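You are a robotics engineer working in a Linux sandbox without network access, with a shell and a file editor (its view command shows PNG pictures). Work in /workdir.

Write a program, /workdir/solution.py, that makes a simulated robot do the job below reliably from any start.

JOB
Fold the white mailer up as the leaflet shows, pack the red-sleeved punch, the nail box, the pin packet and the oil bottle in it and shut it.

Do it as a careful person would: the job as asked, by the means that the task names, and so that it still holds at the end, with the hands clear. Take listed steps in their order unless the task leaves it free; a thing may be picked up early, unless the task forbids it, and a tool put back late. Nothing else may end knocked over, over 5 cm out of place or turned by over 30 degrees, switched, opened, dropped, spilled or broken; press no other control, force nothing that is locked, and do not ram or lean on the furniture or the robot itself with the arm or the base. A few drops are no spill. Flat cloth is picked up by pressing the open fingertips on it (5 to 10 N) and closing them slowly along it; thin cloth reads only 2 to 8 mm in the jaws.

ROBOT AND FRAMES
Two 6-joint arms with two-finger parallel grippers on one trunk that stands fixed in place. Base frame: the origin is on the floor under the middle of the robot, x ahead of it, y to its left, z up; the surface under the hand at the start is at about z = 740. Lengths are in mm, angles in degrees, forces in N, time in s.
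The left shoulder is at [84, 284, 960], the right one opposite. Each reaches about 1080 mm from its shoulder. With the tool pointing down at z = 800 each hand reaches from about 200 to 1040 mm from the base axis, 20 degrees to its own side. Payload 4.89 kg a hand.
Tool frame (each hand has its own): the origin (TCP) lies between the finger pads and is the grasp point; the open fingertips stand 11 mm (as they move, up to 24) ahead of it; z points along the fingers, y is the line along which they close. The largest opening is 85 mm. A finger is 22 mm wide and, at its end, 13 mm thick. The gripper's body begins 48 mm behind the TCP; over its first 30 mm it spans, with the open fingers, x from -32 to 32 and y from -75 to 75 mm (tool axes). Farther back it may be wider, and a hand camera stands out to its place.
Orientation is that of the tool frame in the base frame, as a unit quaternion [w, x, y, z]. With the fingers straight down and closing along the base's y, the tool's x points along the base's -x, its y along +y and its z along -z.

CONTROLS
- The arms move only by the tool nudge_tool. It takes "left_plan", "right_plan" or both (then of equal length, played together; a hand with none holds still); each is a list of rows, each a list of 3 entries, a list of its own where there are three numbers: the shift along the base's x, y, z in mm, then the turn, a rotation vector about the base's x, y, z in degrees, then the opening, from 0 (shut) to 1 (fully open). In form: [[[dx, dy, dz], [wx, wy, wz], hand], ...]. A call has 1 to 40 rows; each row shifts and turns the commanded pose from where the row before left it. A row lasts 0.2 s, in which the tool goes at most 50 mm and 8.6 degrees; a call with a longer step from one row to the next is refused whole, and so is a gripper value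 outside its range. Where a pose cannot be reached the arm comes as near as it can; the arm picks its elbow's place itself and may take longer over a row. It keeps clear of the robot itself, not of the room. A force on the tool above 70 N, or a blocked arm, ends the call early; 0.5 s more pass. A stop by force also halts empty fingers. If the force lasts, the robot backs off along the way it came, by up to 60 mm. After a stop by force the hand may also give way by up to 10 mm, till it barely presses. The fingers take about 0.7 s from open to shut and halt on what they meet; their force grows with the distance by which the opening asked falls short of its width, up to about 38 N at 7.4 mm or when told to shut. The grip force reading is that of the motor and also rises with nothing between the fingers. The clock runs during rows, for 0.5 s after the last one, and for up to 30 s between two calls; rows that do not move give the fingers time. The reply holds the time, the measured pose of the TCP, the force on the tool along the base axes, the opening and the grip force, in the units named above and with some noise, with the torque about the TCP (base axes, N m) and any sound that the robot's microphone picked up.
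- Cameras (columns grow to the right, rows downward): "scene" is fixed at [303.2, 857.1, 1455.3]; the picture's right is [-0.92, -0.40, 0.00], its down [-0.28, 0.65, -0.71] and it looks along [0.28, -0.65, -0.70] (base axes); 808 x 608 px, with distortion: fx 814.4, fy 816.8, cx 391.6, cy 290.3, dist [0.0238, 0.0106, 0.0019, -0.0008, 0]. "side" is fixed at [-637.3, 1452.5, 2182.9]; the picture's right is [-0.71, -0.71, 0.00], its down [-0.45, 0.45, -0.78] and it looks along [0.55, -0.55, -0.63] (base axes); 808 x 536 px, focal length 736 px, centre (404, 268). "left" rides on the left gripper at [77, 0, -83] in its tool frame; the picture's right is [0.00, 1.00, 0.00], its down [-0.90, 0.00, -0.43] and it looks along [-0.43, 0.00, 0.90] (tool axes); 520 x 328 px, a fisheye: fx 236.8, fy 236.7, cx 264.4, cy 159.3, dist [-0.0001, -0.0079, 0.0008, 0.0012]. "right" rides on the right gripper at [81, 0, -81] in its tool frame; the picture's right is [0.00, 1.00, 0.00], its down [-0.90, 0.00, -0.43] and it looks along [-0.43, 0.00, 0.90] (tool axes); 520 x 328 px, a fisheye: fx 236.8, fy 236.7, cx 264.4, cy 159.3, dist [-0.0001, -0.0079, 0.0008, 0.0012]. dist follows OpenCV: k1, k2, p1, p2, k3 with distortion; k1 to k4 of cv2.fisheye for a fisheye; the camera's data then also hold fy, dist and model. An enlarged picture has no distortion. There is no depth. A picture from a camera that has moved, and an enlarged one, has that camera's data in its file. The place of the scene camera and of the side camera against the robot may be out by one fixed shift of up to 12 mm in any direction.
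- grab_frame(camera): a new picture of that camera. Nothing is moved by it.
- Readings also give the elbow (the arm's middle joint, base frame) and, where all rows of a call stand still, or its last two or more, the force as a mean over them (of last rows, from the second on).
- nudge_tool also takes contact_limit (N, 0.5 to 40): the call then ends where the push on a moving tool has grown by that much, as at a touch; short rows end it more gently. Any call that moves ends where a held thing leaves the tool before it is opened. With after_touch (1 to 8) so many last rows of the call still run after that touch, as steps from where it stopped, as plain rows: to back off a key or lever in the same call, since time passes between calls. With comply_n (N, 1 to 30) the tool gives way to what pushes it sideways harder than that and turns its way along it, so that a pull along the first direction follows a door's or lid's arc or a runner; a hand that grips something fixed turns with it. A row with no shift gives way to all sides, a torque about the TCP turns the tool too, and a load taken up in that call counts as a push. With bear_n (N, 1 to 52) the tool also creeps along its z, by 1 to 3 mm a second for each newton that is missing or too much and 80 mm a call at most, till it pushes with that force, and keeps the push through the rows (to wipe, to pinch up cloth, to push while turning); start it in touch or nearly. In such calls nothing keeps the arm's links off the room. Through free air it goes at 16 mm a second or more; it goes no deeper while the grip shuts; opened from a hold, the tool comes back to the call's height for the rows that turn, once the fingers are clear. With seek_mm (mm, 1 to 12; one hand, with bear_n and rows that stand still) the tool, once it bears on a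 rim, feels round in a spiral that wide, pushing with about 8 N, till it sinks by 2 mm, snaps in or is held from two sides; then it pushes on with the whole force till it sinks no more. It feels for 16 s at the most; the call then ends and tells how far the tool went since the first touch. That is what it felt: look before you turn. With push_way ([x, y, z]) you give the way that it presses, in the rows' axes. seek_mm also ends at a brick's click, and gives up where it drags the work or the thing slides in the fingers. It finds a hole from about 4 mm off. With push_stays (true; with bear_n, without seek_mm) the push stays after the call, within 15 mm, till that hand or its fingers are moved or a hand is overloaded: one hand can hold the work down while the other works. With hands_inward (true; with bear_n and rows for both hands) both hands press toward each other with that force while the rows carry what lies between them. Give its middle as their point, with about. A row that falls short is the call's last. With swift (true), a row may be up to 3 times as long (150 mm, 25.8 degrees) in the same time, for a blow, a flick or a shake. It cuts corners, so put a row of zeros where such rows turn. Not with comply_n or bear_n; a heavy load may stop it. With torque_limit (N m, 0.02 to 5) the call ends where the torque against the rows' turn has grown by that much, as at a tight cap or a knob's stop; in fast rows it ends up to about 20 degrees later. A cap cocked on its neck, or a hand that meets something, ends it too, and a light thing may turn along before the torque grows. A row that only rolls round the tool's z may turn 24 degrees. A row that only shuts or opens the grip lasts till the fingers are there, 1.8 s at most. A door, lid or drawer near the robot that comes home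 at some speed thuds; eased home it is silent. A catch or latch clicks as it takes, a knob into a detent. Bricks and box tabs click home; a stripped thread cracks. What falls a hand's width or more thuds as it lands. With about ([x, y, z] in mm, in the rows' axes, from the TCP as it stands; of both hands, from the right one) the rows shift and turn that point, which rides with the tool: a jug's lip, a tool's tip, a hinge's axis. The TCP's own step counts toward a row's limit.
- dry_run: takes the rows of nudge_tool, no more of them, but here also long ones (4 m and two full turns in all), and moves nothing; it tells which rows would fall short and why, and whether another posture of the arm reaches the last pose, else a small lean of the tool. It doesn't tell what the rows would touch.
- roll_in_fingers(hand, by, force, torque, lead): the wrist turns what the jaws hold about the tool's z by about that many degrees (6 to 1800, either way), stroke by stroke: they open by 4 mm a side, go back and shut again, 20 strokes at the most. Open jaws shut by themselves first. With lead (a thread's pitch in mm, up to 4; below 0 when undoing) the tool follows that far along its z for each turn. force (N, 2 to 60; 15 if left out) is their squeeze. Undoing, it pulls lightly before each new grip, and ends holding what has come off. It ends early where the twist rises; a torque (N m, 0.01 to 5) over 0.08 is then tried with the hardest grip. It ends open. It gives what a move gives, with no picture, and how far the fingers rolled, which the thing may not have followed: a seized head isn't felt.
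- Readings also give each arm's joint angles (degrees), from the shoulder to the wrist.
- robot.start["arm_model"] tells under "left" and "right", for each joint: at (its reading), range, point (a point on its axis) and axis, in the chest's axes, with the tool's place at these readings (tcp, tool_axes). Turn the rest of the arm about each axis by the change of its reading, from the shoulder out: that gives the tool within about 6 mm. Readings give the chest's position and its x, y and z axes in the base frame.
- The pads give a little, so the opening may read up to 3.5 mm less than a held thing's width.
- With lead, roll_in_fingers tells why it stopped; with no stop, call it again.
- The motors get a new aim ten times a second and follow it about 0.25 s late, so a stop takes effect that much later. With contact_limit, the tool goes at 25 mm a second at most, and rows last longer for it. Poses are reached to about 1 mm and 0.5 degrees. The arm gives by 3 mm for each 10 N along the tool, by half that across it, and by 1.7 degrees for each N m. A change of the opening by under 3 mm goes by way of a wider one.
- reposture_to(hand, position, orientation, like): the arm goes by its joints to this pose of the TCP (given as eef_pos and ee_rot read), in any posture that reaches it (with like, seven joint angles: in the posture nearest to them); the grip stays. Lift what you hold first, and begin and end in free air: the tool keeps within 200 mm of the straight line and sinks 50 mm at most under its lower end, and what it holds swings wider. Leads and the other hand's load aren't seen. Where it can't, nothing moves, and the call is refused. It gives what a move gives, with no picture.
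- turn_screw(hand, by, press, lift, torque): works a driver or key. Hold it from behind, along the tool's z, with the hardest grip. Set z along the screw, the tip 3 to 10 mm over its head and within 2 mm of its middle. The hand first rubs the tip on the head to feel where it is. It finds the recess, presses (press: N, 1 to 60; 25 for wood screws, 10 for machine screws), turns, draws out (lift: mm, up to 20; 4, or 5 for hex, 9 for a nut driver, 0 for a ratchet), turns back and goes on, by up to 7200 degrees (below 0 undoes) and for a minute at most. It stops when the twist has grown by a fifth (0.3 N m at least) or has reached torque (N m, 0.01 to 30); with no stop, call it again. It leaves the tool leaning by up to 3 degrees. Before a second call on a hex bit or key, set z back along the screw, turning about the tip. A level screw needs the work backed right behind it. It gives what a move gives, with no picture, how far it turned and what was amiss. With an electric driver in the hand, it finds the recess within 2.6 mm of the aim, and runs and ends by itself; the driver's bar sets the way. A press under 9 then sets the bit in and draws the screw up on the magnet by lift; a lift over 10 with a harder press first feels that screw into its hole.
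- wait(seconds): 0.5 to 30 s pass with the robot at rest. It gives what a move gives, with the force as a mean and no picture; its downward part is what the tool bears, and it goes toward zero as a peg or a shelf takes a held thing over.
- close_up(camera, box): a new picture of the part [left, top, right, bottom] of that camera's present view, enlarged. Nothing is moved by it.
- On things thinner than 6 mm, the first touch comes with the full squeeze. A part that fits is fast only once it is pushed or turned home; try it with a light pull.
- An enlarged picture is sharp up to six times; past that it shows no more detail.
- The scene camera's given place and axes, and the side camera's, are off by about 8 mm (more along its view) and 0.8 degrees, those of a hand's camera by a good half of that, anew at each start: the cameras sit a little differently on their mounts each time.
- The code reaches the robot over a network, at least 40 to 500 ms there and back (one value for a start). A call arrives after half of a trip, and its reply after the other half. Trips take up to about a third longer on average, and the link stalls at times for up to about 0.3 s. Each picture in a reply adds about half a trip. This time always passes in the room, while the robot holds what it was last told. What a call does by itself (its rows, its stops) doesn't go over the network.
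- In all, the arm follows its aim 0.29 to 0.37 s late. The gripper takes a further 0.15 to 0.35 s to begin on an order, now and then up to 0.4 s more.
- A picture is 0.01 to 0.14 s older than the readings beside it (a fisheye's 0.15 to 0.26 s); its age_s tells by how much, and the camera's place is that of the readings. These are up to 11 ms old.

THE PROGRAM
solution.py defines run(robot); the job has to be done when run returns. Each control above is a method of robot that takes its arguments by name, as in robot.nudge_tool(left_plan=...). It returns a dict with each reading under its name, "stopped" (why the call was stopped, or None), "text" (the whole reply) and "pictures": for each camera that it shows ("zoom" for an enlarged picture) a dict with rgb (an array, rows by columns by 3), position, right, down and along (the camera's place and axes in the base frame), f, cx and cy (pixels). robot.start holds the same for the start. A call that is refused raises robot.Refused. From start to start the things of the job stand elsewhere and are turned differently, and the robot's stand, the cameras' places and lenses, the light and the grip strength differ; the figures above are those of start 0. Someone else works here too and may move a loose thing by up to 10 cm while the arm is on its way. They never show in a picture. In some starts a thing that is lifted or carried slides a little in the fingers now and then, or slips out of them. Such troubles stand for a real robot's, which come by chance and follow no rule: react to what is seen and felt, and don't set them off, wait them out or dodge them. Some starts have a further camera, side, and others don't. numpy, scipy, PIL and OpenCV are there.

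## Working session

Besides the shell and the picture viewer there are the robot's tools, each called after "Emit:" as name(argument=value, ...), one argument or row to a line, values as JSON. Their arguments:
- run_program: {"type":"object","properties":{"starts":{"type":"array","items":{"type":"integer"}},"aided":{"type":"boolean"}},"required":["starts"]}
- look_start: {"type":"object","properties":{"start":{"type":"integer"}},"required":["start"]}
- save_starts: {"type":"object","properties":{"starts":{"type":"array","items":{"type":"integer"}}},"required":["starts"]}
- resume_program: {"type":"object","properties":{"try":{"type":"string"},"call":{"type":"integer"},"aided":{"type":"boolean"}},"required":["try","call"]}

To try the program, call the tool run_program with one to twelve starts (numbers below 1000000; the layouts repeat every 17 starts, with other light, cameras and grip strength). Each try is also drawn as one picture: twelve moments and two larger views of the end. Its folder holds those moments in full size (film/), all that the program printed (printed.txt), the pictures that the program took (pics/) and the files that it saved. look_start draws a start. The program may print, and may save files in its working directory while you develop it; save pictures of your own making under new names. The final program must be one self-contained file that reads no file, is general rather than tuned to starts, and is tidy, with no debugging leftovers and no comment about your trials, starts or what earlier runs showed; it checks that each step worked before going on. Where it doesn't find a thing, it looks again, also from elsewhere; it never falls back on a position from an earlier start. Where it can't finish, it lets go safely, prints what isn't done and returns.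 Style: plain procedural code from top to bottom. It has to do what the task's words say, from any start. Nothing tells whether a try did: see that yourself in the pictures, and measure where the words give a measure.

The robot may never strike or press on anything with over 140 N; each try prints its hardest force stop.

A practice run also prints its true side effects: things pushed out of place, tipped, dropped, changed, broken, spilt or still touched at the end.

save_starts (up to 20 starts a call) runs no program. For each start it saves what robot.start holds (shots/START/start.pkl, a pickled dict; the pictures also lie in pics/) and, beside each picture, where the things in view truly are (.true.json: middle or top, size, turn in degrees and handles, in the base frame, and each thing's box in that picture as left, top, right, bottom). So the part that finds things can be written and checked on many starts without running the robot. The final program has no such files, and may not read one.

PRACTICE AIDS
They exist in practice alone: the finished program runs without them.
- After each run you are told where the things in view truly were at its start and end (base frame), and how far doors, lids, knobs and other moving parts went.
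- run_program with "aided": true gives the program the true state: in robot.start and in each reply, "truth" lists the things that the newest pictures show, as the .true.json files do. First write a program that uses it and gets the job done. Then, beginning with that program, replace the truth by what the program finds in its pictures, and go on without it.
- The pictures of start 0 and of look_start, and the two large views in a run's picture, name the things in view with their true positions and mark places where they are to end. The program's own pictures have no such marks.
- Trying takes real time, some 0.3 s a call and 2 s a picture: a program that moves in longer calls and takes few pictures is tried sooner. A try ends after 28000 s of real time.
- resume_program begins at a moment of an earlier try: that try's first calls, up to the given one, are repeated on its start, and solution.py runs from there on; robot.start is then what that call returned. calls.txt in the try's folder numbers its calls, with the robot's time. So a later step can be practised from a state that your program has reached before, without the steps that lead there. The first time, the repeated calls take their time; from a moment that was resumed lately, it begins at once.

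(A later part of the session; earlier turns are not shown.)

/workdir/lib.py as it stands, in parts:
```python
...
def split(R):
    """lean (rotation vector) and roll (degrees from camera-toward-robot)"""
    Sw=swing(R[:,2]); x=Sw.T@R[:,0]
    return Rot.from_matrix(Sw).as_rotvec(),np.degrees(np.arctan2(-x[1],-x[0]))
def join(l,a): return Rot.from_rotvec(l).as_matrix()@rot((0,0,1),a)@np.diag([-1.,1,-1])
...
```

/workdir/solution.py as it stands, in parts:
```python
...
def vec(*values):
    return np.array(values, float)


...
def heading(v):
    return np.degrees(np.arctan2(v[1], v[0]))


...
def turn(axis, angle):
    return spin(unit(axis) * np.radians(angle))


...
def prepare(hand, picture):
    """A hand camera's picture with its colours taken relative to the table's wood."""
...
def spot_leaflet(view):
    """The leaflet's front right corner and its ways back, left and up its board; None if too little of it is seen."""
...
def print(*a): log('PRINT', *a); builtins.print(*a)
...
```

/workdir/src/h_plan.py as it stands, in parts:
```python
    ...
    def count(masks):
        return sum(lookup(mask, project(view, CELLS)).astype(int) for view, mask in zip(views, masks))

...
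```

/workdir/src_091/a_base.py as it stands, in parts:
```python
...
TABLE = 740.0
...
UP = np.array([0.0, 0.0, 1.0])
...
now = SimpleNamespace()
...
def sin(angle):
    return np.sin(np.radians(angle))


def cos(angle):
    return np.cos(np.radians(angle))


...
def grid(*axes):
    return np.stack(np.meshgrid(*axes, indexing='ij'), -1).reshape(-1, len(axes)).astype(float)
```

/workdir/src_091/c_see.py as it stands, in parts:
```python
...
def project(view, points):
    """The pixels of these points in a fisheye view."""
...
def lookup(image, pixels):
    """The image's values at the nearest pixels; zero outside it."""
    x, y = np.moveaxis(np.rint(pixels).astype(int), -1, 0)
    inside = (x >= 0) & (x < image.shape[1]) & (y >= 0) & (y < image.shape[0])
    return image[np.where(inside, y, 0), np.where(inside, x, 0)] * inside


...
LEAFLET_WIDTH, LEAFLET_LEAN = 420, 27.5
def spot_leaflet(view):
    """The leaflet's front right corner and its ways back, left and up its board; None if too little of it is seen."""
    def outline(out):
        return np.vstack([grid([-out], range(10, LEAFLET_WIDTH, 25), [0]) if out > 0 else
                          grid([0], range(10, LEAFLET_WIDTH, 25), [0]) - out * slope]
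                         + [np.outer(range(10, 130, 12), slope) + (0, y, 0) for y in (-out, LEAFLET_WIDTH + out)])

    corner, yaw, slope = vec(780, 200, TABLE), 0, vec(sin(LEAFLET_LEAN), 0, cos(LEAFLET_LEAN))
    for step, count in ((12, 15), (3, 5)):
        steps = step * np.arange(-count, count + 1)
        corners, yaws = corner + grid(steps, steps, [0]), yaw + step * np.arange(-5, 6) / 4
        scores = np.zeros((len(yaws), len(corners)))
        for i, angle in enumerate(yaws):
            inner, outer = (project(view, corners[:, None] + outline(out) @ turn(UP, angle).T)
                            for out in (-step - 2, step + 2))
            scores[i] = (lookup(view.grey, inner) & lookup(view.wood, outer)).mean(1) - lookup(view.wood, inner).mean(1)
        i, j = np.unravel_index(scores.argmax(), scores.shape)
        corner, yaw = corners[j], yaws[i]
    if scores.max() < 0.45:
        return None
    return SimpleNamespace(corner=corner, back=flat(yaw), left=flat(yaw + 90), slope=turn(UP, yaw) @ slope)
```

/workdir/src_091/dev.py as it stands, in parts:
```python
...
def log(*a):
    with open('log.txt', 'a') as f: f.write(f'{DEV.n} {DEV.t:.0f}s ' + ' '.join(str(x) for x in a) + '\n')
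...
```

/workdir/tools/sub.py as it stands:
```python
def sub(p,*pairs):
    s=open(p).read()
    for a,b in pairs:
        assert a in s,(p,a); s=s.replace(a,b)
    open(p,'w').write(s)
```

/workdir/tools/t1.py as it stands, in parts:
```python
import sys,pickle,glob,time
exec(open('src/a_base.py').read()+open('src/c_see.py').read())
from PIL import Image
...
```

```bash
cd /workdir; ./mk2 >/dev/null; cat > tools/leaf.py <<'E'
import glob,json,sys,numpy as np,importlib.util
from PIL import Image
spec=importlib.util.spec_from_file_location('S','solution.py'); S=importlib.util.module_from_spec(spec); spec.loader.exec_module(S)
TRUE={0:(796,475,-84),1:(780,513,-92),2:(817,471,-88),3:(855,369,-82),4:(887,364,-89),5:(929,444,-86),6:(939,500,-90),7:(861,358,-89),8:(961,353,-90),9:(933,441,-90),10:(844,379,-91),11:(830,364,-89),12:(883,281,-90),13:(934,509,-91),15:(861,334,-89),16:(839,350,-90)}
def load(f):
    d=json.load(open(f[:-4]+'.json')); d={k:(np.array(v) if isinstance(v,list) else v) for k,v in d.items()}; d['rgb']=np.array(Image.open(f).convert('RGB')); return d
def true_corner(n):
    x,y,a=TRUE[n%17]; return S.vec(x,y,740)+S.turn(S.UP,a)@(210,-96.5,0),a+90
def start_views(d):
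    vars(S.now).update(wood={},mount={h:np.zeros(6) for h in S.HANDS},calibrated=False)
    return [S.prepare(h,load(f'{d}/pics/000_{h}.png')) for h in S.HANDS]
def dirs():
    seen={}
    for d in sorted(glob.glob('runs/*start*'))+sorted(glob.glob('shots/*')):
        n=int(d.split('start')[-1].split('/')[-1])
        if n not in seen and n%17 in TRUE and glob.glob(d+'/pics/000_left.png') and not d.startswith('runs/093'): seen[n]=d
    return sorted(seen.items(),key=lambda p:(p[0]%17,p[0]))
if __name__=='__main__':
    for n,d in dirs():
        V=start_views(d); l=S.spot_leaflet(V[0]); c,a=true_corner(n)
        print(f'{n%17}/{n}:', 'None' if l is None else ','.join(f'{x:.0f}' for x in (*(l.corner-c)[:2],S.heading(l.back)-a)),end='  ')
E
cat runs/092_start911/pics/000_left.json | tr -d ' \n' | cut -c1-400; echo; time python3 tools/leaf.py; python3 -c "
from PIL import Image
s=Image.new('RGB',(1560,656))
for i,n in enumerate((911,928,860)):
  for j,h in enumerate(('left','right')): s.paste(Image.open(f'runs/092_start{n}/pics/000_{h}.png'),(520*i,328*j))
s.save('v/s.png')"
```

```text
{"position":[491.0,435.1,1105.4],"right":[-0.0005,1.0,0.0006],"down":[0.9025,0.0002,0.4308],"along":[0.4308,0.0009,-0.9025],"f":236.8,"cx":264.4,"cy":159.3,"fy":236.7,"dist":[-0.0001,-0.0079,0.0008,0.0012],"model":"fisheye","age_s":0.177}

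0/0: 7,-2,1  0/34: -14,-5,-1  0/51: 1,-2,0  0/68: 1,1,0  1/1: -7,-1,-2  1/18: -4,11,-0  1/35: -4,-1,-0  1/52: -10,-4,-0  1/69: -1,-1,-1  1/851: 5,2,0  1/868: -4,-4,-0  2/2: -8,-7,-1  2/19: 7,-4,1  2/36: 4,-7,-0  2/53: -2,2,-0  2/70: 1,-4,-0  3/3: -6,-2,-1  3/20: 0,7,0  3/37: 3,1,0  3/54: -12,-2,-1  3/71: -3,-5,-1  4/4: 1,-3,-0  4/21: -2,-0,-0  4/38: -5,6,-0  4/55: 1,-3,-1  4/72: 4,21,-2  5/5: -1,2,-2  5/22: 2,-4,-1  5/39: -4,2,-0  5/56: -13,-7,-2  5/73: -10,-4,-0  6/6: -2,6,-1  6/40: -8,-6,-2  6/57: -6,-3,0  6/74: -14,0,-1  7/7: -0,-6,1  7/24: -0,3,1  7/41: -18,-6,-1  7/58: 6,-3,1  7/75: -3,-6,-0  7/857: 6,3,1  7/874: -9,3,-1  8/8: -10,-6,-1  8/25: -6,6,-1  8/42: None  8/59: 6,0,1  8/858: -10,-6,-2  9/9: -6,2,-1  9/26: 4,-4,1  9/60: 4,-1,-1  10/10: 0,8,-1  10/27: None  10/44: -3,5,-1  10/61: -3,8,-1  10/860: -6,14,-1  10/877: 6,2,-1  10/894: -3,14,-1  10/911: -6,41,-1  10/928: None  11/11: 1,-6,-2  11/28: 1,-3,-1  11/62: -2,-6,-2  12/12: -4,-3,0  12/29: 2,-3,0  12/46: -12,0,0  12/63: -6,-3,-1  13/13: -3,-5,-1  13/30: -6,-5,0  13/64: -3,-5,-1  15/15: None  15/32: -3,3,-1  15/66: -12,3,-2  15/865: 6,-3,1  15/882: -6,-0,-0  16/16: 2,-6,0  16/33: -8,6,-1  16/50: 2,0,0  16/67: -2,-3,0  
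real	0m42.549s
user	0m39.004s
sys	0m1.287s
```

View /workdir/v/s.png

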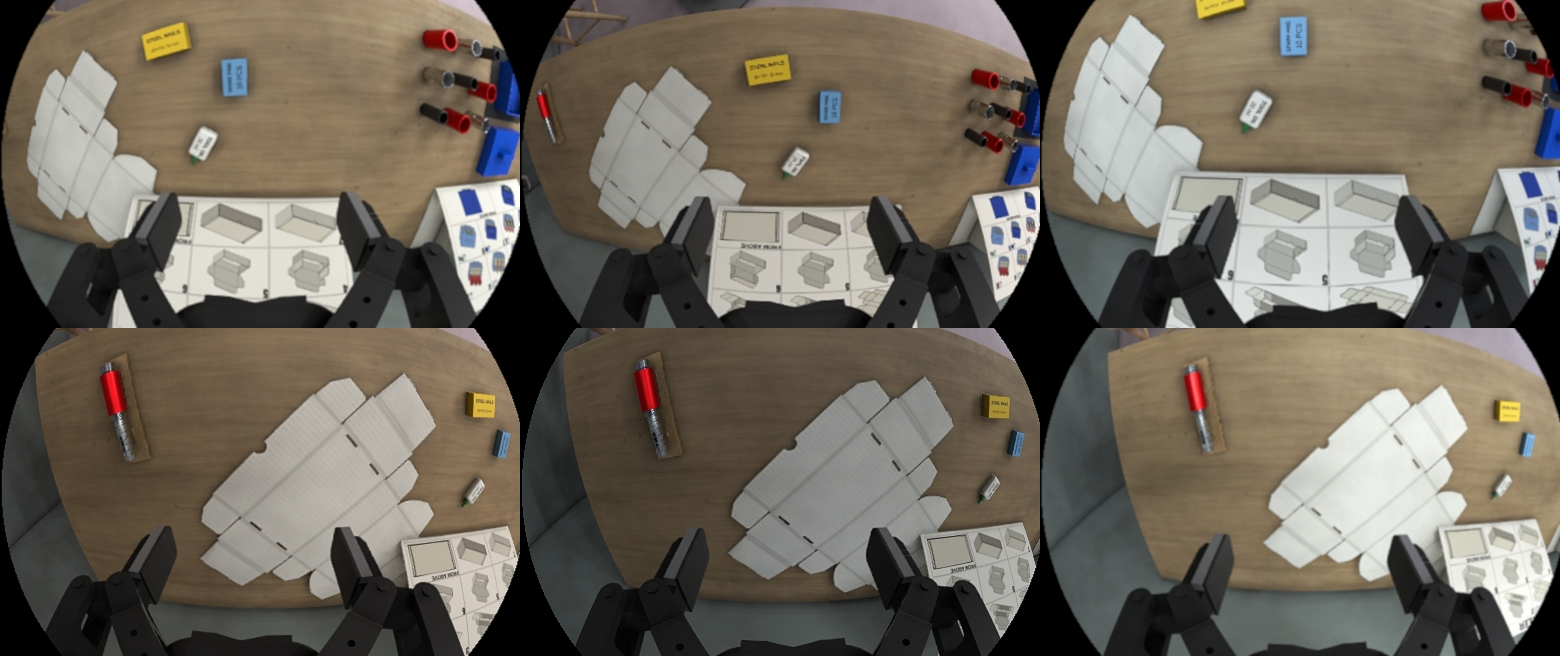

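```bash
cd /workdir; cat > /tmp/tops.py <<'E'
import glob,re,sys
for d in sorted(glob.glob(f'runs/{sys.argv[1]}*')):
    L=open(d+'/trace.txt').read().split('\n'); clicks={int(l.split()[0]):l.count('click') for l in open(d+'/log.txt') if 'heard: click' in l}
    seq=[]
    for i,l in enumerate(L):
        m=re.match(r'(\d+) (\w+):',l)
        if m and m[2]=='bear' and re.search(r'\|[LR] -?10\d,-?\d,6\d w0',l):
            s=re.search(r'\|([LR]) (-?10\d),-?\d,(6\d) w0.\d F(\S+)',l); k='lt' if s[1]=='L' else 'rt'
            t=re.search(k+r'(\d+)',l)
            seq.append(f"{s[1]}{s[4].split(',')[-1]}N:{t and t[1]}{'*'*clicks.get(int(m[1]),0)}")
    print(d[-8:],' '.join(seq), '| all clicks',list(clicks.values()))
E
python3 /tmp/tops.py 092; python3 - <<'E'
exec(open('tools/sub.py').read())
sub('src/c_see.py',
('''    """The leaflet's front right corner and its ways back, left and up its board; None if too little of it is seen."""
    def outline(out):
        return np.vstack([grid([-out], range(10, LEAFLET_WIDTH, 25), [0]) if out > 0 else
                          grid([0], range(10, LEAFLET_WIDTH, 25), [0]) - out * slope]
                         + [np.outer(range(10, 130, 12), slope) + (0, y, 0) for y in (-out, LEAFLET_WIDTH + out)])

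    corner, yaw, slope = vec(780, 200, TABLE), 0, vec(sin(LEAFLET_LEAN), 0, cos(LEAFLET_LEAN))
''','''    """The leaflet's front right corner and its ways back, left and up its board.

    None unless its foot and a stretch of one side edge are seen against the table.
    """
    def outline(out):
        return np.vstack([foot - (out * slope if out < 0 else (out, 0, 0)), edge - (0, out, 0),
                          edge + (0, LEAFLET_WIDTH + out, 0)])

    corner, yaw, slope = vec(780, 200, TABLE), 0, vec(sin(LEAFLET_LEAN), 0, cos(LEAFLET_LEAN))
    foot, edge = grid([0], range(10, LEAFLET_WIDTH, 25), [0]), np.outer(range(10, 130, 12), slope)
'''),
('''        scores = np.zeros((len(yaws), len(corners)))
        for i, angle in enumerate(yaws):
            inner, outer = (project(view, corners[:, None] + outline(out) @ turn(UP, angle).T)
                            for out in (-step - 2, step + 2))
            scores[i] = (lookup(view.grey, inner) & lookup(view.wood, outer)).mean(1) - lookup(view.wood, inner).mean(1)
        i, j = np.unravel_index(scores.argmax(), scores.shape)
        corner, yaw = corners[j], yaws[i]
    if scores.max() < 0.45:
''','''        votes = np.zeros((len(yaws), len(corners), len(outline(0))))
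        for i, angle in enumerate(yaws):
            inner, outer = (project(view, corners[:, None] + outline(out) @ turn(UP, angle).T)
                            for out in (-step - 2, step + 2))
            votes[i] = 1.0 * (lookup(view.grey, inner) & lookup(view.wood, outer)) - lookup(view.wood, inner)
        i, j = np.unravel_index(votes.sum(2).argmax(), votes.shape[:2])
        corner, yaw = corners[j], yaws[i]
    now.votes = votes[i, j].sum(), votes[i, j, len(foot):].sum()
    if votes[i, j].mean() < 0.0:
'''))
E
./mk2; sed -i "s/S.heading(l.back)-a)),end='  ')/S.heading(l.back)-a)),getattr(S.now,'votes',None) and '[%d %d]'%S.now.votes,end='  ')/" tools/leaf.py; python3 tools/leaf.py
```

```text
start851 L10N:84 L20N:94 R10N:82** R20N:90 | all clicks [2, 2]
start857 L9N:81** L20N:90 R11N:81** R20N:89 | all clicks [2, 2]
start858 L11N:81** L19N:90 R10N:83** R20N:92 | all clicks [2, 2]
start860 L9N:81** L20N:89 R11N:82 R18N:91 | all clicks [2, 2]
start865 L9N:83 L20N:93 R8N:81** R20N:92 | all clicks [2, 2]
start868 L10N:81** L20N:91 R9N:81** R20N:86 | all clicks [2, 2]
start874  | all clicks []
start877 L9N:81** L21N:81 R11N:81** R21N:87 | all clicks [2, 2]
start882 L10N:81** L19N:89 R11N:82 R20N:90 | all clicks [2, 2]
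start894 L9N:81** L19N:82 R7N:82** R19N:89 | all clicks [2, 2]
start911  | all clicks []
start928 L10N:81** L20N:83 R11N:81 R18N:89 | all clicks [2, 2]
1766 solution.py
0/0: 7,-2,1 [34 17]  0/34: -14,-5,-1 [32 18]  0/51: 1,-2,0 [37 20]  0/68: 1,1,0 [37 20]  1/1: -7,-1,-2 [25 12]  1/18: -4,11,-0 [27 10]  1/35: -4,-1,-0 [31 14]  1/52: -10,-4,-0 [31 14]  1/69: -1,-1,-1 [33 16]  1/851: 5,2,0 [33 16]  1/868: -4,-4,-0 [31 14]  2/2: -8,-7,-1 [37 20]  2/19: 4,-7,-0 [27 10]  2/36: 4,-7,-0 [27 10]  2/53: -2,2,-0 [37 20]  2/70: 1,-4,-0 [37 20]  3/3: -6,-2,-1 [35 18]  3/20: 0,7,0 [36 20]  3/37: 3,1,0 [33 18]  3/54: -12,-2,-1 [37 20]  3/71: -3,-5,-1 [36 19]  4/4: 1,-3,-0 [31 17]  4/21: -2,-0,-0 [33 16]  4/38: -5,6,-0 [34 20]  4/55: 1,-3,-1 [37 20]  4/72: 4,21,-2 [21 6]  5/5: -1,2,-2 [27 10]  5/22: 2,-4,-1 [21 8]  5/39: -4,2,-0 [32 17]  5/56: -13,-7,-2 [29 17]  5/73: -10,-4,-0 [36 19]  6/6: -2,6,-1 [20 5]  6/40: -8,-6,-2 [26 13]  6/57: -6,-3,0 [32 18]  6/74: -14,0,-1 [30 18]  7/7: -0,-6,1 [31 14]  7/24: -0,3,1 [31 14]  7/41: -18,-6,-1 [26 12]  7/58: 6,-3,1 [31 17]  7/75: -3,-6,-0 [33 16]  7/857: 6,3,1 [34 17]  7/874: -9,3,-1 [28 15]  8/8: -10,-6,-1 [17 4]  8/25: -6,6,-1 [19 7]  8/42: 2,42,-2 [14 0]  8/59: 6,0,1 [23 9]  8/858: -10,-6,-2 [17 4]  9/9: -6,2,-1 [37 20]  9/26: 4,-4,1 [37 20]  9/60: 4,-1,-1 [27 14]  10/10: 0,8,-1 [19 3]  10/27: -3,35,-1 [16 1]  10/44: -3,5,-1 [25 10]  10/61: -3,8,-1 [25 10]  10/860: -6,14,-1 [20 5]  10/877: 6,2,-1 [26 11]  10/894: -3,14,-1 [24 10]  10/911: -6,41,-1 [17 1]  10/928: -3,-1,1 [16 3]  11/11: 1,-6,-2 [27 10]  11/28: 1,-3,-1 [37 20]  11/62: -2,-6,-2 [27 10]  12/12: -4,-3,0 [37 20]  12/29: 2,-3,0 [30 17]  12/46: -12,0,0 [28 15]  12/63: -6,-3,-1 [35 18]  13/13: -3,-5,-1 [37 20]  13/30: -6,-5,0 [36 19]  13/64: -3,-5,-1 [27 10]  15/15: -24,15,-6 [13 12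]  15/32: -3,3,-1 [32 17]  15/66: -12,3,-2 [32 17]  15/865: 6,-3,1 [32 17]  15/882: -6,-0,-0 [28 13]  16/16: 2,-6,0 [32 15]  16/33: -8,6,-1 [35 19]  16/50: 2,0,0 [37 20]  16/67: -2,-3,0 [31 14]  
```

```bash
cd /workdir && ls && cat mk2 && diff -r src_091 src; grep -n "votes" src/*.py
```

```text
__pycache__
e
lg
lib.py
mk
mk2
pics
runs
shots
sm
solution.py
src
src_073
src_085
src_086
src_087
src_090
src_091
start0
tools
tr
v
#!/bin/bash
cd /workdir; cat src/[a-i]_*.py "$@" > solution.py; python3 -m py_compile solution.py; wc -l solution.py
diff -r src_091/c_see.py src/c_see.py
342c342,345
<     """The leaflet's front right corner and its ways back, left and up its board; None if too little of it is seen."""
---
>     """The leaflet's front right corner and its ways back, left and up its board.
> 
>     None unless its foot and a stretch of one side edge are seen against the table.
>     """
344,346c347,348
<         return np.vstack([grid([-out], range(10, LEAFLET_WIDTH, 25), [0]) if out > 0 else
<                           grid([0], range(10, LEAFLET_WIDTH, 25), [0]) - out * slope]
<                          + [np.outer(range(10, 130, 12), slope) + (0, y, 0) for y in (-out, LEAFLET_WIDTH + out)])
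---
>         return np.vstack([foot - (out * slope if out < 0 else (out, 0, 0)), edge - (0, out, 0),
>                           edge + (0, LEAFLET_WIDTH + out, 0)])
348a351
>     foot, edge = grid([0], range(10, LEAFLET_WIDTH, 25), [0]), np.outer(range(10, 130, 12), slope)
352c355
<         scores = np.zeros((len(yaws), len(corners)))
---
>         votes = np.zeros((len(yaws), len(corners), len(outline(0))))
356,357c359,360
<             scores[i] = (lookup(view.grey, inner) & lookup(view.wood, outer)).mean(1) - lookup(view.wood, inner).mean(1)
<         i, j = np.unravel_index(scores.argmax(), scores.shape)
---
>             votes[i] = 1.0 * (lookup(view.grey, inner) & lookup(view.wood, outer)) - lookup(view.wood, inner)
>         i, j = np.unravel_index(votes.sum(2).argmax(), votes.shape[:2])
359c362,363
<     if scores.max() < 0.45:
---
>     now.votes = votes[i, j].sum(), votes[i, j, len(foot):].sum()
>     if votes[i, j].mean() < 0.0:
diff -r src_091/h_plan.py src/h_plan.py
358c358,361
<         if not leaflet or pinched_length(leaflet) < least:
---
>         length, views = pinched_length(leaflet) if leaflet else 0, None
>         if length and not now.leaflet_home:
>             now.leaflet_home = leaflet
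>         if length < least:
360d362
<         now.leaflet_home, views = now.leaflet_home or leaflet, None
376a379
>     home = now.leaflet_home
379c382,384
<         if leaflet and np.linalg.norm(leaflet.corner - now.leaflet_home.corner) < 20:
---
>         if not leaflet:
>             continue
>         if np.linalg.norm(leaflet.corner - home.corner + (leaflet.left - home.left) * LEAFLET_WIDTH / 2) < 22:
381,382c386
<         if leaflet:
<             attempt(slide_leaflet, leaflet, now.leaflet_home)
---
>         attempt(slide_leaflet, leaflet, home)
src/c_see.py:355:        votes = np.zeros((len(yaws), len(corners), len(outline(0))))
src/c_see.py:359:            votes[i] = 1.0 * (lookup(view.grey, inner) & lookup(view.wood, outer)) - lookup(view.wood, inner)
src/c_see.py:360:        i, j = np.unravel_index(votes.sum(2).argmax(), votes.shape[:2])
src/c_see.py:362:    now.votes = votes[i, j].sum(), votes[i, j, len(foot):].sum()
src/c_see.py:363:    if votes[i, j].mean() < 0.0:
```

```bash
cd /workdir && cat src/h_plan.py src/i_run.py
```

```text
# ---------------------------------------------------------------- room on the table

# The table is mapped as heights on a grid of square cells.
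CELL = 5
CELLS = grid(np.arange(100, 1200, CELL), np.arange(-850, 950, CELL), [TABLE]).reshape(220, -1, 3)
LEVELS = np.array([8, 24, 42, 60, *range(80, 301, 20), 900], np.float32)


def cells(points):
    index = np.rint((points[..., :2] - CELLS[0, 0, :2]) / CELL).astype(np.int32)
    return np.clip(index[..., 0], 0, CELLS.shape[0] - 1), np.clip(index[..., 1], 0, CELLS.shape[1] - 1)


def distance_from(mask):
    return cv2.distanceTransform((mask == 0).astype(np.uint8), cv2.DIST_L2, 5).clip(0, 400) * CELL


def raised(heights, points, height):
    """A height map with a block of this height standing over the points."""
    block = np.zeros_like(heights)
    cv2.fillConvexPoly(block, cv2.convexHull(np.stack(cells(points)[::-1], -1)), float(height))
    return np.maximum(heights, block)


def footprint(name, thing):
    """Points over a thing's footprint; the punch's takes in its shaft and its rest."""
    length, across, ahead = (176, 54, 27) if name == 'punch' else (*thing.size[:2], 0)
    if name == 'oil bottle':
        length, ahead = 72, 10
    local = grid(np.linspace(-length / 2, length / 2, 5) + ahead, (-across / 2, across / 2))
    return thing.centre + local @ np.stack([thing.way, np.cross(UP, thing.way)])


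def with_things(heights, without=None):
    for name, thing in now.things.items():
        if name != without:
            heights = raised(heights, footprint(name, thing), thing.size[2] + 6 * (name == 'punch'))
    return heights


def with_mailer(heights, box):
    points, _, owners, _ = pose_mailer(box)
    for name in PANELS:
        heights = raised(heights, points[owners == name], max(CARD, points[owners == name, 2].max() - TABLE))
    return heights


def map_table(views):
    """Whatever is not wood, mailer or thing is an obstacle; white ones rise backward like the leaflet.

    Behind the table stands a wall.
    """
    def count(masks):
        return sum(lookup(mask, project(view, CELLS)).astype(int) for view, mask in zip(views, masks))

    def solid(mask, size):
        return cv2.morphologyEx(mask.astype(np.uint8), cv2.MORPH_OPEN, np.ones((size, size), np.uint8)) > 0

    def largest(mask):
        _, labels, stats, _ = cv2.connectedComponentsWithStats(mask.astype(np.uint8))
        return labels == 1 + np.argmax([*stats[1:, cv2.CC_STAT_AREA], 0])

    wood, shown = count([view.wood for view in views]), count([view.lit for view in views])
    white, empty = count([view.card for view in views]) > 0.55 * shown, np.zeros(wood.shape, np.float32)
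    bare, blank = wood > 0.55 * shown, with_mailer(empty, now.box) > 0
    now.inland = distance_from(raised(empty, CELLS[largest(solid(bare | blank, 5)) & solid(bare, 3)], 1) == 0)
    known = distance_from(with_mailer(with_things(empty), now.box)) < 12
    taken = solid(np.maximum.accumulate(now.inland > 15, 0) & (wood == 0) & ~known, 3)
    depth = np.cumsum(taken, 0)
    depth -= np.maximum.accumulate(depth * ~taken, 0)
    least = np.where(distance_from(white) < 25, 20, 85)
    now.fixed = (np.clip(1.5 * CELL * depth, least, 280) * taken).astype(np.float32)
    now.fixed[np.flatnonzero(now.inland.any(1))[-1] + 1:] = LEVELS[-1]


def field_of(heights):
    """For each level, how far each cell is from what stands that high."""
    return np.stack([distance_from(heights > low) for low in [0, *LEVELS[:-1]]], -1)


def obstacles(without=None):
    return field_of(with_mailer(with_things(now.fixed, without), now.box))


def gap(field, points):
    """How far these points are from the nearest obstacle."""
    return np.hypot(field[cells(points)], np.maximum(points[..., 2:].astype(np.float32) - TABLE - LEVELS, 0)).min(-1)


def hand_balls(hand, place, axes, opening):
    """The middles and radii of balls that cover the hand and the wrist, and the arm's strain."""
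    opening = np.asarray(opening, float)
    half, reach = opening / 2, finger_reach(opening)
    finger = (half + 5, reach - 10, 11), (half + 16, reach - 50, 16), (56, -72, 23)
    parts = [(0, s * y, z, r) for s in (1, -1) for y, z, r in finger]
    parts += [(0, 0, -75, 34), (0, 0, -140, 45), (78, 0, -88, 28)]
    local = np.stack([np.stack(np.broadcast_arrays(*part, opening), -1) for part in parts], -2)
    strain, _, wrist = posture(hand, place, axes)
    middles = place[..., None, :] + local[..., :3] @ np.swapaxes(axes, -1, -2)
    return np.concatenate([middles, wrist], -2), np.array([part[3] for part in parts] + [58] * 3), strain


def pose_cost(hand, field, place, axes, opening, margin=20):
    """How far the hand comes within the margin of an obstacle, or the arm is past its easy range."""
    middles, radii, strain = hand_balls(hand, place, axes, opening)
    return np.maximum((margin + radii - gap(field, middles)).max(-1), strain)


def path_cost(costs):
    return costs.max(-1) + 3 * costs.mean(-1)


def rehearse(steps, place, folds):
    """The poses of each hand and the mailer's points in these steps at this place. Nothing moves."""
    kept = dict(now.aim), now.box, now.origin, now.axes
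    set_frame(place, -90)
    now.box = SimpleNamespace(origin=now.origin, axes=now.axes, folds=dict(folds))
    now.rehearsal, points = {hand: [] for hand in HANDS}, []
    go_to(beside_mailer())
    now.rehearsal = {hand: [] for hand in HANDS}
    for step, arguments, _ in steps:
        points.append(pose_mailer(now.box)[0][::3])
        step(*arguments)
        go_to(beside_mailer())
    hands = {hand: [np.array(part) for part in zip(*poses[::2])] for hand, poses in now.rehearsal.items()}
    result = SimpleNamespace(hands=hands, mailer=np.unique(np.vstack(points), axis=0), box=now.box)
    (now.aim, now.box, now.origin, now.axes), now.rehearsal = kept, None
    return result


def choose_place(steps, folds, wish):
    """The place nearest to the wished one at which these steps keep clear of what must not be moved."""
    trial = rehearse(steps, wish, folds)
    field = field_of(raised(now.fixed, footprint('punch', now.things['punch']), 38))

    def cost(shift):
        floor = trial.box.origin + shift + grid((-60, 60), (-110, 110), [0])
        return (sum(path_cost(pose_cost(hand, field, place + shift, axes, opening, 25))
                    for hand, (place, axes, opening) in trial.hands.items())
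                + path_cost(np.maximum(25 - gap(field, trial.mailer + shift), 0))
                + 3 * max(0, 15 - now.inland[cells(floor)].min()) + np.linalg.norm(shift * (2, 1, 0)) / 40)

    best = np.zeros(3)
    for step, count in ((30, 8), (10, 2)):
        best = min(best + step * grid(range(-2, 3), range(-count, count + 1), [0]), key=cost)
    return wish + best[:2]


def clear_the_way(trials):
    """Move aside each small thing that lies where the work will go on, or where it would be hard to pick up."""
    busy = np.zeros(now.fixed.shape, np.uint8)
    for trial in trials:
        balls = [hand_balls(hand, *poses)[:2] for hand, poses in trial.hands.items()] + [(trial.mailer, 8)]
        for middles, radii in balls:
            radii = np.broadcast_to(radii, middles.shape[:-1])
            low = middles[..., 2] - radii < TABLE + 36
            for x, y, radius in zip(*cells(middles[low]), radii[low]):
                cv2.circle(busy, (int(y), int(x)), int(np.ceil(radius / CELL)), 1, -1)
    room = distance_from(busy)
    for name in sorted(list(THINGS)[1:], key=lambda name: -now.things[name].centre[1]):
        for _ in range(3):
            thing, here = now.things[name], obstacles(without=name)
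            later = field_of(with_mailer(with_things(now.fixed, name), trials[-1].box))
            others = np.array([other.centre for other in now.things.values() if other is not thing])

            def cost(centres, way, spare):
                points = footprint(name, SimpleNamespace(centre=centres[:, None], way=way, size=thing.size))
                tips = centres * (1, 1, 0) + (TABLE + 8) * UP
                grips = [pose_cost('left', later, *tip_at(tips, leaning(18, s * way), thing.size[1] + 24)[:3], spare)
                         for s in (1, -1)]
                return np.maximum(spare - room[cells(points)].min(-1), 0) + np.minimum(*grips), points

            if cost(thing.centre[None], thing.way, 8)[0][0] < 1:
                break
            centres, options = grid(range(400, 820, 15), range(0, 720, 15), [thing.centre[2]]), []
            for way in map(flat, range(0, 180, 30)):
                costs, points = cost(centres, way, 30)
                apart = np.linalg.norm(centres[:, None] - others, axis=-1).min(-1)
                costs += (np.maximum(25 - here[cells(points)][..., 0].min(-1), 0) + np.maximum(100 - apart, 0)
                          + 3 * np.maximum(25 - now.inland[cells(points)].min(-1), 0)
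                          + np.linalg.norm(centres - thing.centre, axis=-1) / 100)
                options.append((costs.min(), centres[costs.argmin()], way))
            if attempt(shift_thing, name, *min(options, key=lambda option: option[0])[1:]):
                break
        else:
            raise Trouble(f'the {name} could not be moved aside')


def move_blank(routes, height):
    """Carry the blank at this height along the cheapest route, with the hand and the slots that suit it best.

    A route is an extra cost and the poses (x, y, yaw) that the blank passes through.
    """
    field, options, grips = field_of(with_things(now.fixed)), [], {}
    blank = pose_mailer(SimpleNamespace(origin=0.6 * height * UP, axes=np.eye(3), folds={}))[0][::8]
    for side in (1, -1):
        work_on(side)
        grip, axes, _, _ = at_slots(height)
        grips[side] = now.axes.T @ (grip - now.origin), now.axes.T @ axes
    for extra, poses in routes:
        poses = np.array([(*now.origin[:2], heading(now.axes[:, 0])), *poses])
        path = np.vstack([np.linspace(a, b, int(np.linalg.norm((b - a) / (25, 25, 6))) + 2)
                          for a, b in zip(poses, poses[1:])])
        turns = spin(np.outer(np.radians(path[:, 2]), UP))
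        origins = path * (1, 1, 0) + TABLE * UP
        gaps = gap(field, origins[:, None] + blank @ turns.swapaxes(1, 2))
        extra += path_cost(np.maximum(30 - gaps, 0).max(-1)) + len(path) / 10
        for hand in HANDS:
            for side, (grip, axes) in grips.items():
                costs = pose_cost(hand, field, origins + turns @ grip, turns @ axes, 36)
                options.append((extra + 2 * path_cost(costs), hand, side, path))
    _, hand, side, path = min(options, key=lambda option: option[0])
    park(HANDS[hand == 'left'])
    work_on(side)
    pinch_slots(hand)
    way = [at_slots(height, rows=6)]
    for x, y, yaw in path:
        set_frame((x, y), yaw)
        way.append(at_slots(height))
    move({hand: way + [stay(2), at_slots(min(12, height), rows=6), at_slots(5, rows=2)]}, step=25, swing=6.5)
    let_go(hand, 48, 60)


def slide_blank_off():
    """Draw the blank a short way along the table, to where it is freest."""
    move_blank([(0, [(*(now.origin + length * flat(way))[:2], heading(now.axes[:, 0]))])
                for way in range(0, 360, 15) for length in (55, 110)], 9)


def bring_blank(place):
    """Bring the blank to its place with the front wall toward the robot; if it lies far out, in two goes."""
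    yaw = heading(now.axes[:, 0])
    turned = yaw + wrap(-90 - yaw)
    routes = [(0, [(*via, yaw), (*via, goal), (*place, goal)])
              for via in [now.origin[:2], place, *grid(range(420, 701, 70), range(-200, 151, 70))]
              for goal in (turned - 360, turned, turned + 360) if abs(goal - yaw) < 330]
    move_blank(routes + [(60, [(*via, yaw)]) for via in grid((560, 620), (-100, -30, 40))], 75)


# ---------------------------------------------------------------- a blank that is pinched in the leaflet's foot

def at_leaflet(leaflet, depth, opening=0, lift=0, rows=1):
    """The fingers astride the right edge of the leaflet's board. At a depth of 70 that edge meets the palm."""
    axes = pointing(-leaflet.slope, leaflet.left * cos(28) - leaflet.slope * sin(28))
    return tip_at(leaflet.corner + 75 * leaflet.slope + depth * leaflet.left + lift * UP, axes, opening, rows)


def grip_leaflet(leaflet, depth):
    move({'right': over('right', at_leaflet(leaflet, -50, 64), 200)
          + [at_leaflet(leaflet, 25, 64, rows=3), at_leaflet(leaflet, depth, 40, rows=2), stay(4, 0), stay(1)]})
    check_width('right', 1.5, 6, 'the leaflet')


def release_leaflet():
    back = -130 * now.aim['right'][1][:, 2]
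    move({'right': [stay(4, 30), shifted('right', back, 6), shifted('right', back + 100 * UP)]})


def pinched_length(leaflet):
    """How far from the corner the blank lies in the line of the leaflet's foot."""
    steps = np.arange(0, 300, CELL)
    blank = with_mailer(np.zeros(CELLS.shape[:2], np.float32), now.box) > 0
    return (steps * blank[cells(leaflet.corner + np.outer(steps, leaflet.left))]).max()


def strip_blank(leaflet):
    """Hold the leaflet by its edge, set a fingertip against the card's edge at its foot and ease them apart.

    The leaflet is hardly lifted, so that the blank stays flat; if the finger rides over the card, it is lifted more.
    """
    def at_foot(along, away=0):
        axes = leaning(18, 0.25 * leaflet.left - leaflet.back, -leaflet.back)
        return tip_at(leaflet.corner + along * leaflet.left + 9.5 * UP + axes @ (11, 13, -away), axes, 0)

    length, depth = pinched_length(leaflet), 65
    move({'left': over('left', at_foot(length + 50, 150), 200),
          'right': over('right', at_leaflet(leaflet, -50, 64), 200)})
    try:
        grip_leaflet(leaflet, depth)
        for lift in (6, 13, 20):
            move({'right': [at_leaflet(leaflet, depth, 0, lift, 2)]})
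            for along in length + depth + vec(-20, 10, 40):
                move({'left': [at_foot(along, 45)]})
                touched = move({'left': [at_foot(along)]}, contact_limit=4)
                if not touched or now.aim['left'][0][2] < at_foot(0, 3)[0][2]:
                    break
            move({'left': [shifted('left', 12 * leaflet.back, 8)]}, contact_limit=2)
            for _ in range(150):
                push = force('left') @ leaflet.left
                apart = measured('right')[0] - at_leaflet(leaflet, 70)[0] - measured('left')[0] + at_foot(0)[0]
                riding = force('left')[2] > 6 + max(push, 0) / 2
                if riding or apart @ leaflet.left > (0 if push < 3 else 35):
                    break
                step, share = np.clip((28 - push) / 4, -2, 6), 1 if push < 4 else 0.4
                depth += (1 - share) * step
                move({'left': [shifted('left', -share * step * leaflet.left, 2)],
                      'right': [at_leaflet(leaflet, depth, 0, lift, 2), stay(1 if push < 12 else 10)]})
            clear = 10 * leaflet.left - 20 * leaflet.back + 5 * UP
            move({'left': [shifted('left', clear, 3), at_foot(depth - 30, 150)]})
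            if not riding:
                break
        move({'right': [at_leaflet(leaflet, depth, rows=3)]})
    finally:
        release_leaflet()


def hold_blank_fast():
    """Steady the blank with the left hand until the right one, leaning to the right, has it by a pair of slots.

    That is the right pair, taken as the left pair of a frame beyond it, unless the wrist would then meet the wall.
    """
    side = -np.sign(now.axes[1, 0])
    beyond = side * now.axes[0, 0] < 0.5
    spot, axes = vec(*now.origin[:2], TABLE) - side * (55 if beyond else 205) * now.axes[:, 0], leaning(15, (-1, 1, 0))
    move({'left': over('left', tip_at(spot + 24 * UP, axes, 50), 200)})
    press_at('left', tip_at(spot + 4 * UP, axes, 50), 10)
    calibrate(('right',))
    set_frame(now.origin + 202 * beyond * side * now.axes[:, 0], heading(now.axes[:, 0]))
    now.side = -side
    pinch_slots('right')
    bear('right', 25)
    let_go('left', FULL)


def push_leaflet_off():
    """Hold the blank and ease the leaflet to the left, one finger on its board's face and one round its edge."""
    def at_foot(away):
        axes = leaning(25, -turn(UP, 15) @ leaflet.back)
        return tip_at(leaflet.corner + 55 * leaflet.left + 30 * leaflet.slope - away * leaflet.back
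                      + axes @ (11, -FULL / 2, 0), axes, FULL)

    hold_blank_fast()
    leaflet = find_leaflet([])
    if not leaflet:
        raise Trouble('the leaflet was not seen')
    points = pose_mailer(now.box)[0] - leaflet.corner
    goal = 55 + (points @ leaflet.left)[points @ leaflet.back > -5].max(initial=0)
    move({'left': over('left', at_foot(35), 200)})
    move({'left': [at_foot(-6)]}, contact_limit=2)
    for _ in range(200):
        push = -force('left') @ leaflet.left
        if (measured('left')[0] - at_foot(0)[0]) @ leaflet.left > goal and push < 8:
            break
        step = np.clip((28 - push) / 4, -2, 5)
        move({'left': [shifted('left', step * leaflet.left, 2), stay(1 if push < 12 else 10)]})
    clear = -15 * leaflet.left - 40 * leaflet.back
    move({'left': [shifted('left', by, 3) for by in (-15 * leaflet.left, clear, clear + 120 * UP)]})
    let_go('right', 48, 60)


def unpinch_blank(views, least):
    """Find the blank, and part it from the leaflet if at least this length of it is pinched.

    The slots give a firm hold against a pull on a side panel, but not against one on the lid.
    """
    for least in (least, 5, 5, 5, 5, np.inf):
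        leaflet = find_leaflet(find_blank(views))
        length, views = pinched_length(leaflet) if leaflet else 0, None
        if length and not now.leaflet_home:
            now.leaflet_home = leaflet
        if length < least:
            return
        if (leaflet.corner - now.origin) @ now.axes[:, 1] > 120:
            attempt(strip_blank, leaflet)
        else:
            attempt(push_leaflet_off)


def slide_leaflet(leaflet, goal):
    try:
        grip_leaflet(leaflet, 30)
        move({'right': [at_leaflet(leaflet, 30, 0, 4, 2), at_leaflet(goal, 30, 0, 4, 12), at_leaflet(goal, 30)]})
    finally:
        release_leaflet()


def put_leaflet_back():
    """Slide the leaflet until it is seen where it first stood."""
    home = now.leaflet_home
    for _ in range(4):
        leaflet = find_leaflet([])
        if not leaflet:
            continue
        if np.linalg.norm(leaflet.corner - home.corner + (leaflet.left - home.left) * LEAFLET_WIDTH / 2) < 22:
            return
        attempt(slide_leaflet, leaflet, home)
    raise Trouble('the leaflet could not be put back')


# ---------------------------------------------------------------- the job
# A step comes with its arguments and the least angles at which it must leave its creases.

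FIRST_FOLDS = (
    (start_walls, (), {'front': 15, 'back': 15}),
    (stand_walls, (), {'front': 70, 'back': 70}),
    (fold_ears, (1,), {'right front ear': 45, 'right back ear': 45}),
    (fold_ears, (-1,), {'left front ear': 45, 'left back ear': 45}),
    (raise_side, (-1,), {'left outer': 32, 'left top': -20, 'back': 60}))
LAST_FOLDS = (
    (raise_side, (1,), {'right outer': 32, 'right top': -20, 'back': 60}),
    (roll_side, (-1,), {'left outer': 80, 'left top': 20, 'left inner': 60, 'back': 60}),
    (roll_side, (1,), {'right outer': 80, 'right top': 20, 'right inner': 60}))
SHUTTING = (
    (fold_wings, (), {'lid': 22, 'left wing': 70, 'right wing': 70}),
    (shut_lid, (), {'lid': 70, 'tuck': 70}))


def work_through(steps):
    """Do each step and look at what it did; try again where it fell short."""
    for step, arguments, least in steps:
        for _ in range(4):
            attempt(step, *arguments)
            look_at_mailer(least)
            short = [name for name, angle in least.items() if angle_of(name) < angle]
            if not short:
                break
        else:
            raise Trouble(f'not folded far enough: {", ".join(short)}')


def take_to(place, carry):
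    """Carry the mailer until it is seen at its place."""
    for _ in range(6):
        if np.linalg.norm(now.origin[:2] - place) < 15 and abs(wrap(heading(now.axes[:, 0]) + 90)) < 5:
            return
        attempt(carry, place)
        look_at_mailer()
    raise Trouble('the mailer could not be brought to its place')


def survey():
    """Measure the blank, find the things and map the table."""
    views = calibrate() + look(STATIONS[0]) + look(STATIONS[1])
    now.things = {name: find_thing(name, views) for name in THINGS}
    map_table(views)


def free_blank(views):
    """Slide the blank out from anything that it lies against, so that it can be lifted."""
    for least in (25, 15, 10, 10):
        unpinch_blank(views, least - 5)
        survey()
        if distance_from((now.fixed > 0) & (now.fixed < LEVELS[-1]))[cells(pose_mailer(now.box)[0])].min() > least:
            return
        attempt(slide_blank_off)
        views = None
    raise Trouble('the blank is caught')


def make_room():
    """Choose where to fold the first side, where the last and where to pack, and clear these places."""
    first = choose_place(FIRST_FOLDS, {}, vec(570, -20))
    trials = [rehearse(FIRST_FOLDS, first, {})]
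    second = choose_place(LAST_FOLDS, trials[0].box.folds, first)
    trials.append(rehearse(((carry_tray, (second,), {}),) + LAST_FOLDS, first, trials[0].box.folds))
    packing = tuple((put_in, (HANDS[name == 'punch'], name, 1), {}) for name in THINGS) + SHUTTING
    third = choose_place(packing, trials[1].box.folds, vec(590, min(second[1], 30)))
    trials.append(rehearse(((carry_tray, (third,), {}),) + packing, second, trials[1].box.folds))
    trials[2].box.folds = trials[1].box.folds
    trials[2].box.origin = vec(*third, TABLE)
    clear_the_way(trials)
    return first, second, third


def run(robot):
    vars(now).update(robot=robot, reply=robot.start, held={}, clicks=0, rehearsal=None, wood={}, calibrated=False,
                     mount={hand: np.zeros(6) for hand in HANDS}, side=1, things={}, leaflet_home=None)
    now.aim = {hand: (*measured(hand), min(FULL, width(hand))) for hand in HANDS}
    undone = ['folding the mailer', *(f'packing the {name}' for name in THINGS), 'shutting the lid']
    try:
        free_blank([prepare(hand, robot.start['pictures'][hand]) for hand in HANDS])
        first, second, third = make_room()
        look_at_mailer()
        take_to(first, bring_blank)
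        work_through(FIRST_FOLDS)
        take_to(second, carry_tray)
        work_through(LAST_FOLDS)
        undone.pop(0)
        take_to(third, carry_tray)
        for name in THINGS:
            pack(name)
            undone.pop(0)
        work_through(SHUTTING)
        if now.leaflet_home:
            undone = ['putting the leaflet back']
            put_leaflet_back()
        print('The mailer is folded, packed and shut.')
    except Trouble as trouble:
        withdraw()
        print(f'Stopped because {trouble}. Not done: {", ".join(undone)}.')
```

```bash
cd /workdir && sed -n 335,400p src/c_see.py; grep -n "def find_leaflet" -A22 src/*.py; cat tools/leaf.py
```

```text
# ---------------------------------------------------------------- the leaflet's stand

LEAFLET_WIDTH, LEAFLET_LEAN = 420, 27.5


def spot_leaflet(view):
    """The leaflet's front right corner and its ways back, left and up its board.

    None unless its foot and a stretch of one side edge are seen against the table.
    """
    def outline(out):
        return np.vstack([foot - (out * slope if out < 0 else (out, 0, 0)), edge - (0, out, 0),
                          edge + (0, LEAFLET_WIDTH + out, 0)])

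    corner, yaw, slope = vec(780, 200, TABLE), 0, vec(sin(LEAFLET_LEAN), 0, cos(LEAFLET_LEAN))
    foot, edge = grid([0], range(10, LEAFLET_WIDTH, 25), [0]), np.outer(range(10, 130, 12), slope)
    for step, count in ((12, 15), (3, 5)):
        steps = step * np.arange(-count, count + 1)
        corners, yaws = corner + grid(steps, steps, [0]), yaw + step * np.arange(-5, 6) / 4
        votes = np.zeros((len(yaws), len(corners), len(outline(0))))
        for i, angle in enumerate(yaws):
            inner, outer = (project(view, corners[:, None] + outline(out) @ turn(UP, angle).T)
                            for out in (-step - 2, step + 2))
            votes[i] = 1.0 * (lookup(view.grey, inner) & lookup(view.wood, outer)) - lookup(view.wood, inner)
        i, j = np.unravel_index(votes.sum(2).argmax(), votes.shape[:2])
        corner, yaw = corners[j], yaws[i]
    now.votes = votes[i, j].sum(), votes[i, j, len(foot):].sum()
    if votes[i, j].mean() < 0.0:
        return None
    return SimpleNamespace(corner=corner, back=flat(yaw), left=flat(yaw + 90), slope=turn(UP, yaw) @ slope)


src/d_look.py:78:def find_leaflet(views):
src/d_look.py-79-    """Find the leaflet in the first of these views, or else in new ones of the left hand. None if it is not seen."""
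src/d_look.py-80-    leaflet = views and spot_leaflet(views[0])
src/d_look.py-81-    for stations in STATIONS:
src/d_look.py-82-        leaflet = leaflet or spot_leaflet(*look({'left': stations['left']}))
src/d_look.py-83-    return leaflet
src/d_look.py-84-
src/d_look.py-85-
src/d_look.py-86-def find_thing(name, views):
src/d_look.py-87-    """Find a thing in these views, or else in more of them."""
src/d_look.py-88-    for stations in STATIONS + STATIONS[:1]:
src/d_look.py-89-        thing = spot_thing(name, views)
src/d_look.py-90-        if thing:
src/d_look.py-91-            return thing
src/d_look.py-92-        views = views + look(stations)
src/d_look.py-93-    raise Trouble(f'the {name} was not found')
src/d_look.py-94-
src/d_look.py-95-
import glob,json,sys,numpy as np,importlib.util
from PIL import Image
spec=importlib.util.spec_from_file_location('S','solution.py'); S=importlib.util.module_from_spec(spec); spec.loader.exec_module(S)
TRUE={0:(796,475,-84),1:(780,513,-92),2:(817,471,-88),3:(855,369,-82),4:(887,364,-89),5:(929,444,-86),6:(939,500,-90),7:(861,358,-89),8:(961,353,-90),9:(933,441,-90),10:(844,379,-91),11:(830,364,-89),12:(883,281,-90),13:(934,509,-91),15:(861,334,-89),16:(839,350,-90)}
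def load(f):
    d=json.load(open(f[:-4]+'.json')); d={k:(np.array(v) if isinstance(v,list) else v) for k,v in d.items()}; d['rgb']=np.array(Image.open(f).convert('RGB')); return d
def true_corner(n):
    x,y,a=TRUE[n%17]; return S.vec(x,y,740)+S.turn(S.UP,a)@(210,-96.5,0),a+90
def start_views(d):
    vars(S.now).update(wood={},mount={h:np.zeros(6) for h in S.HANDS},calibrated=False)
    return [S.prepare(h,load(f'{d}/pics/000_{h}.png')) for h in S.HANDS]
def dirs():
    seen={}
    for d in sorted(glob.glob('runs/*start*'))+sorted(glob.glob('shots/*')):
        n=int(d.split('start')[-1].split('/')[-1])
        if n not in seen and n%17 in TRUE and glob.glob(d+'/pics/000_left.png') and not d.startswith('runs/093'): seen[n]=d
    return sorted(seen.items(),key=lambda p:(p[0]%17,p[0]))
if __name__=='__main__':
    for n,d in dirs():
        V=start_views(d); l=S.spot_leaflet(V[0]); c,a=true_corner(n)
        print(f'{n%17}/{n}:', 'None' if l is None else ','.join(f'{x:.0f}' for x in (*(l.corner-c)[:2],S.heading(l.back)-a)),getattr(S.now,'votes',None) and '[%d %d]'%S.now.votes,end='  ')
```

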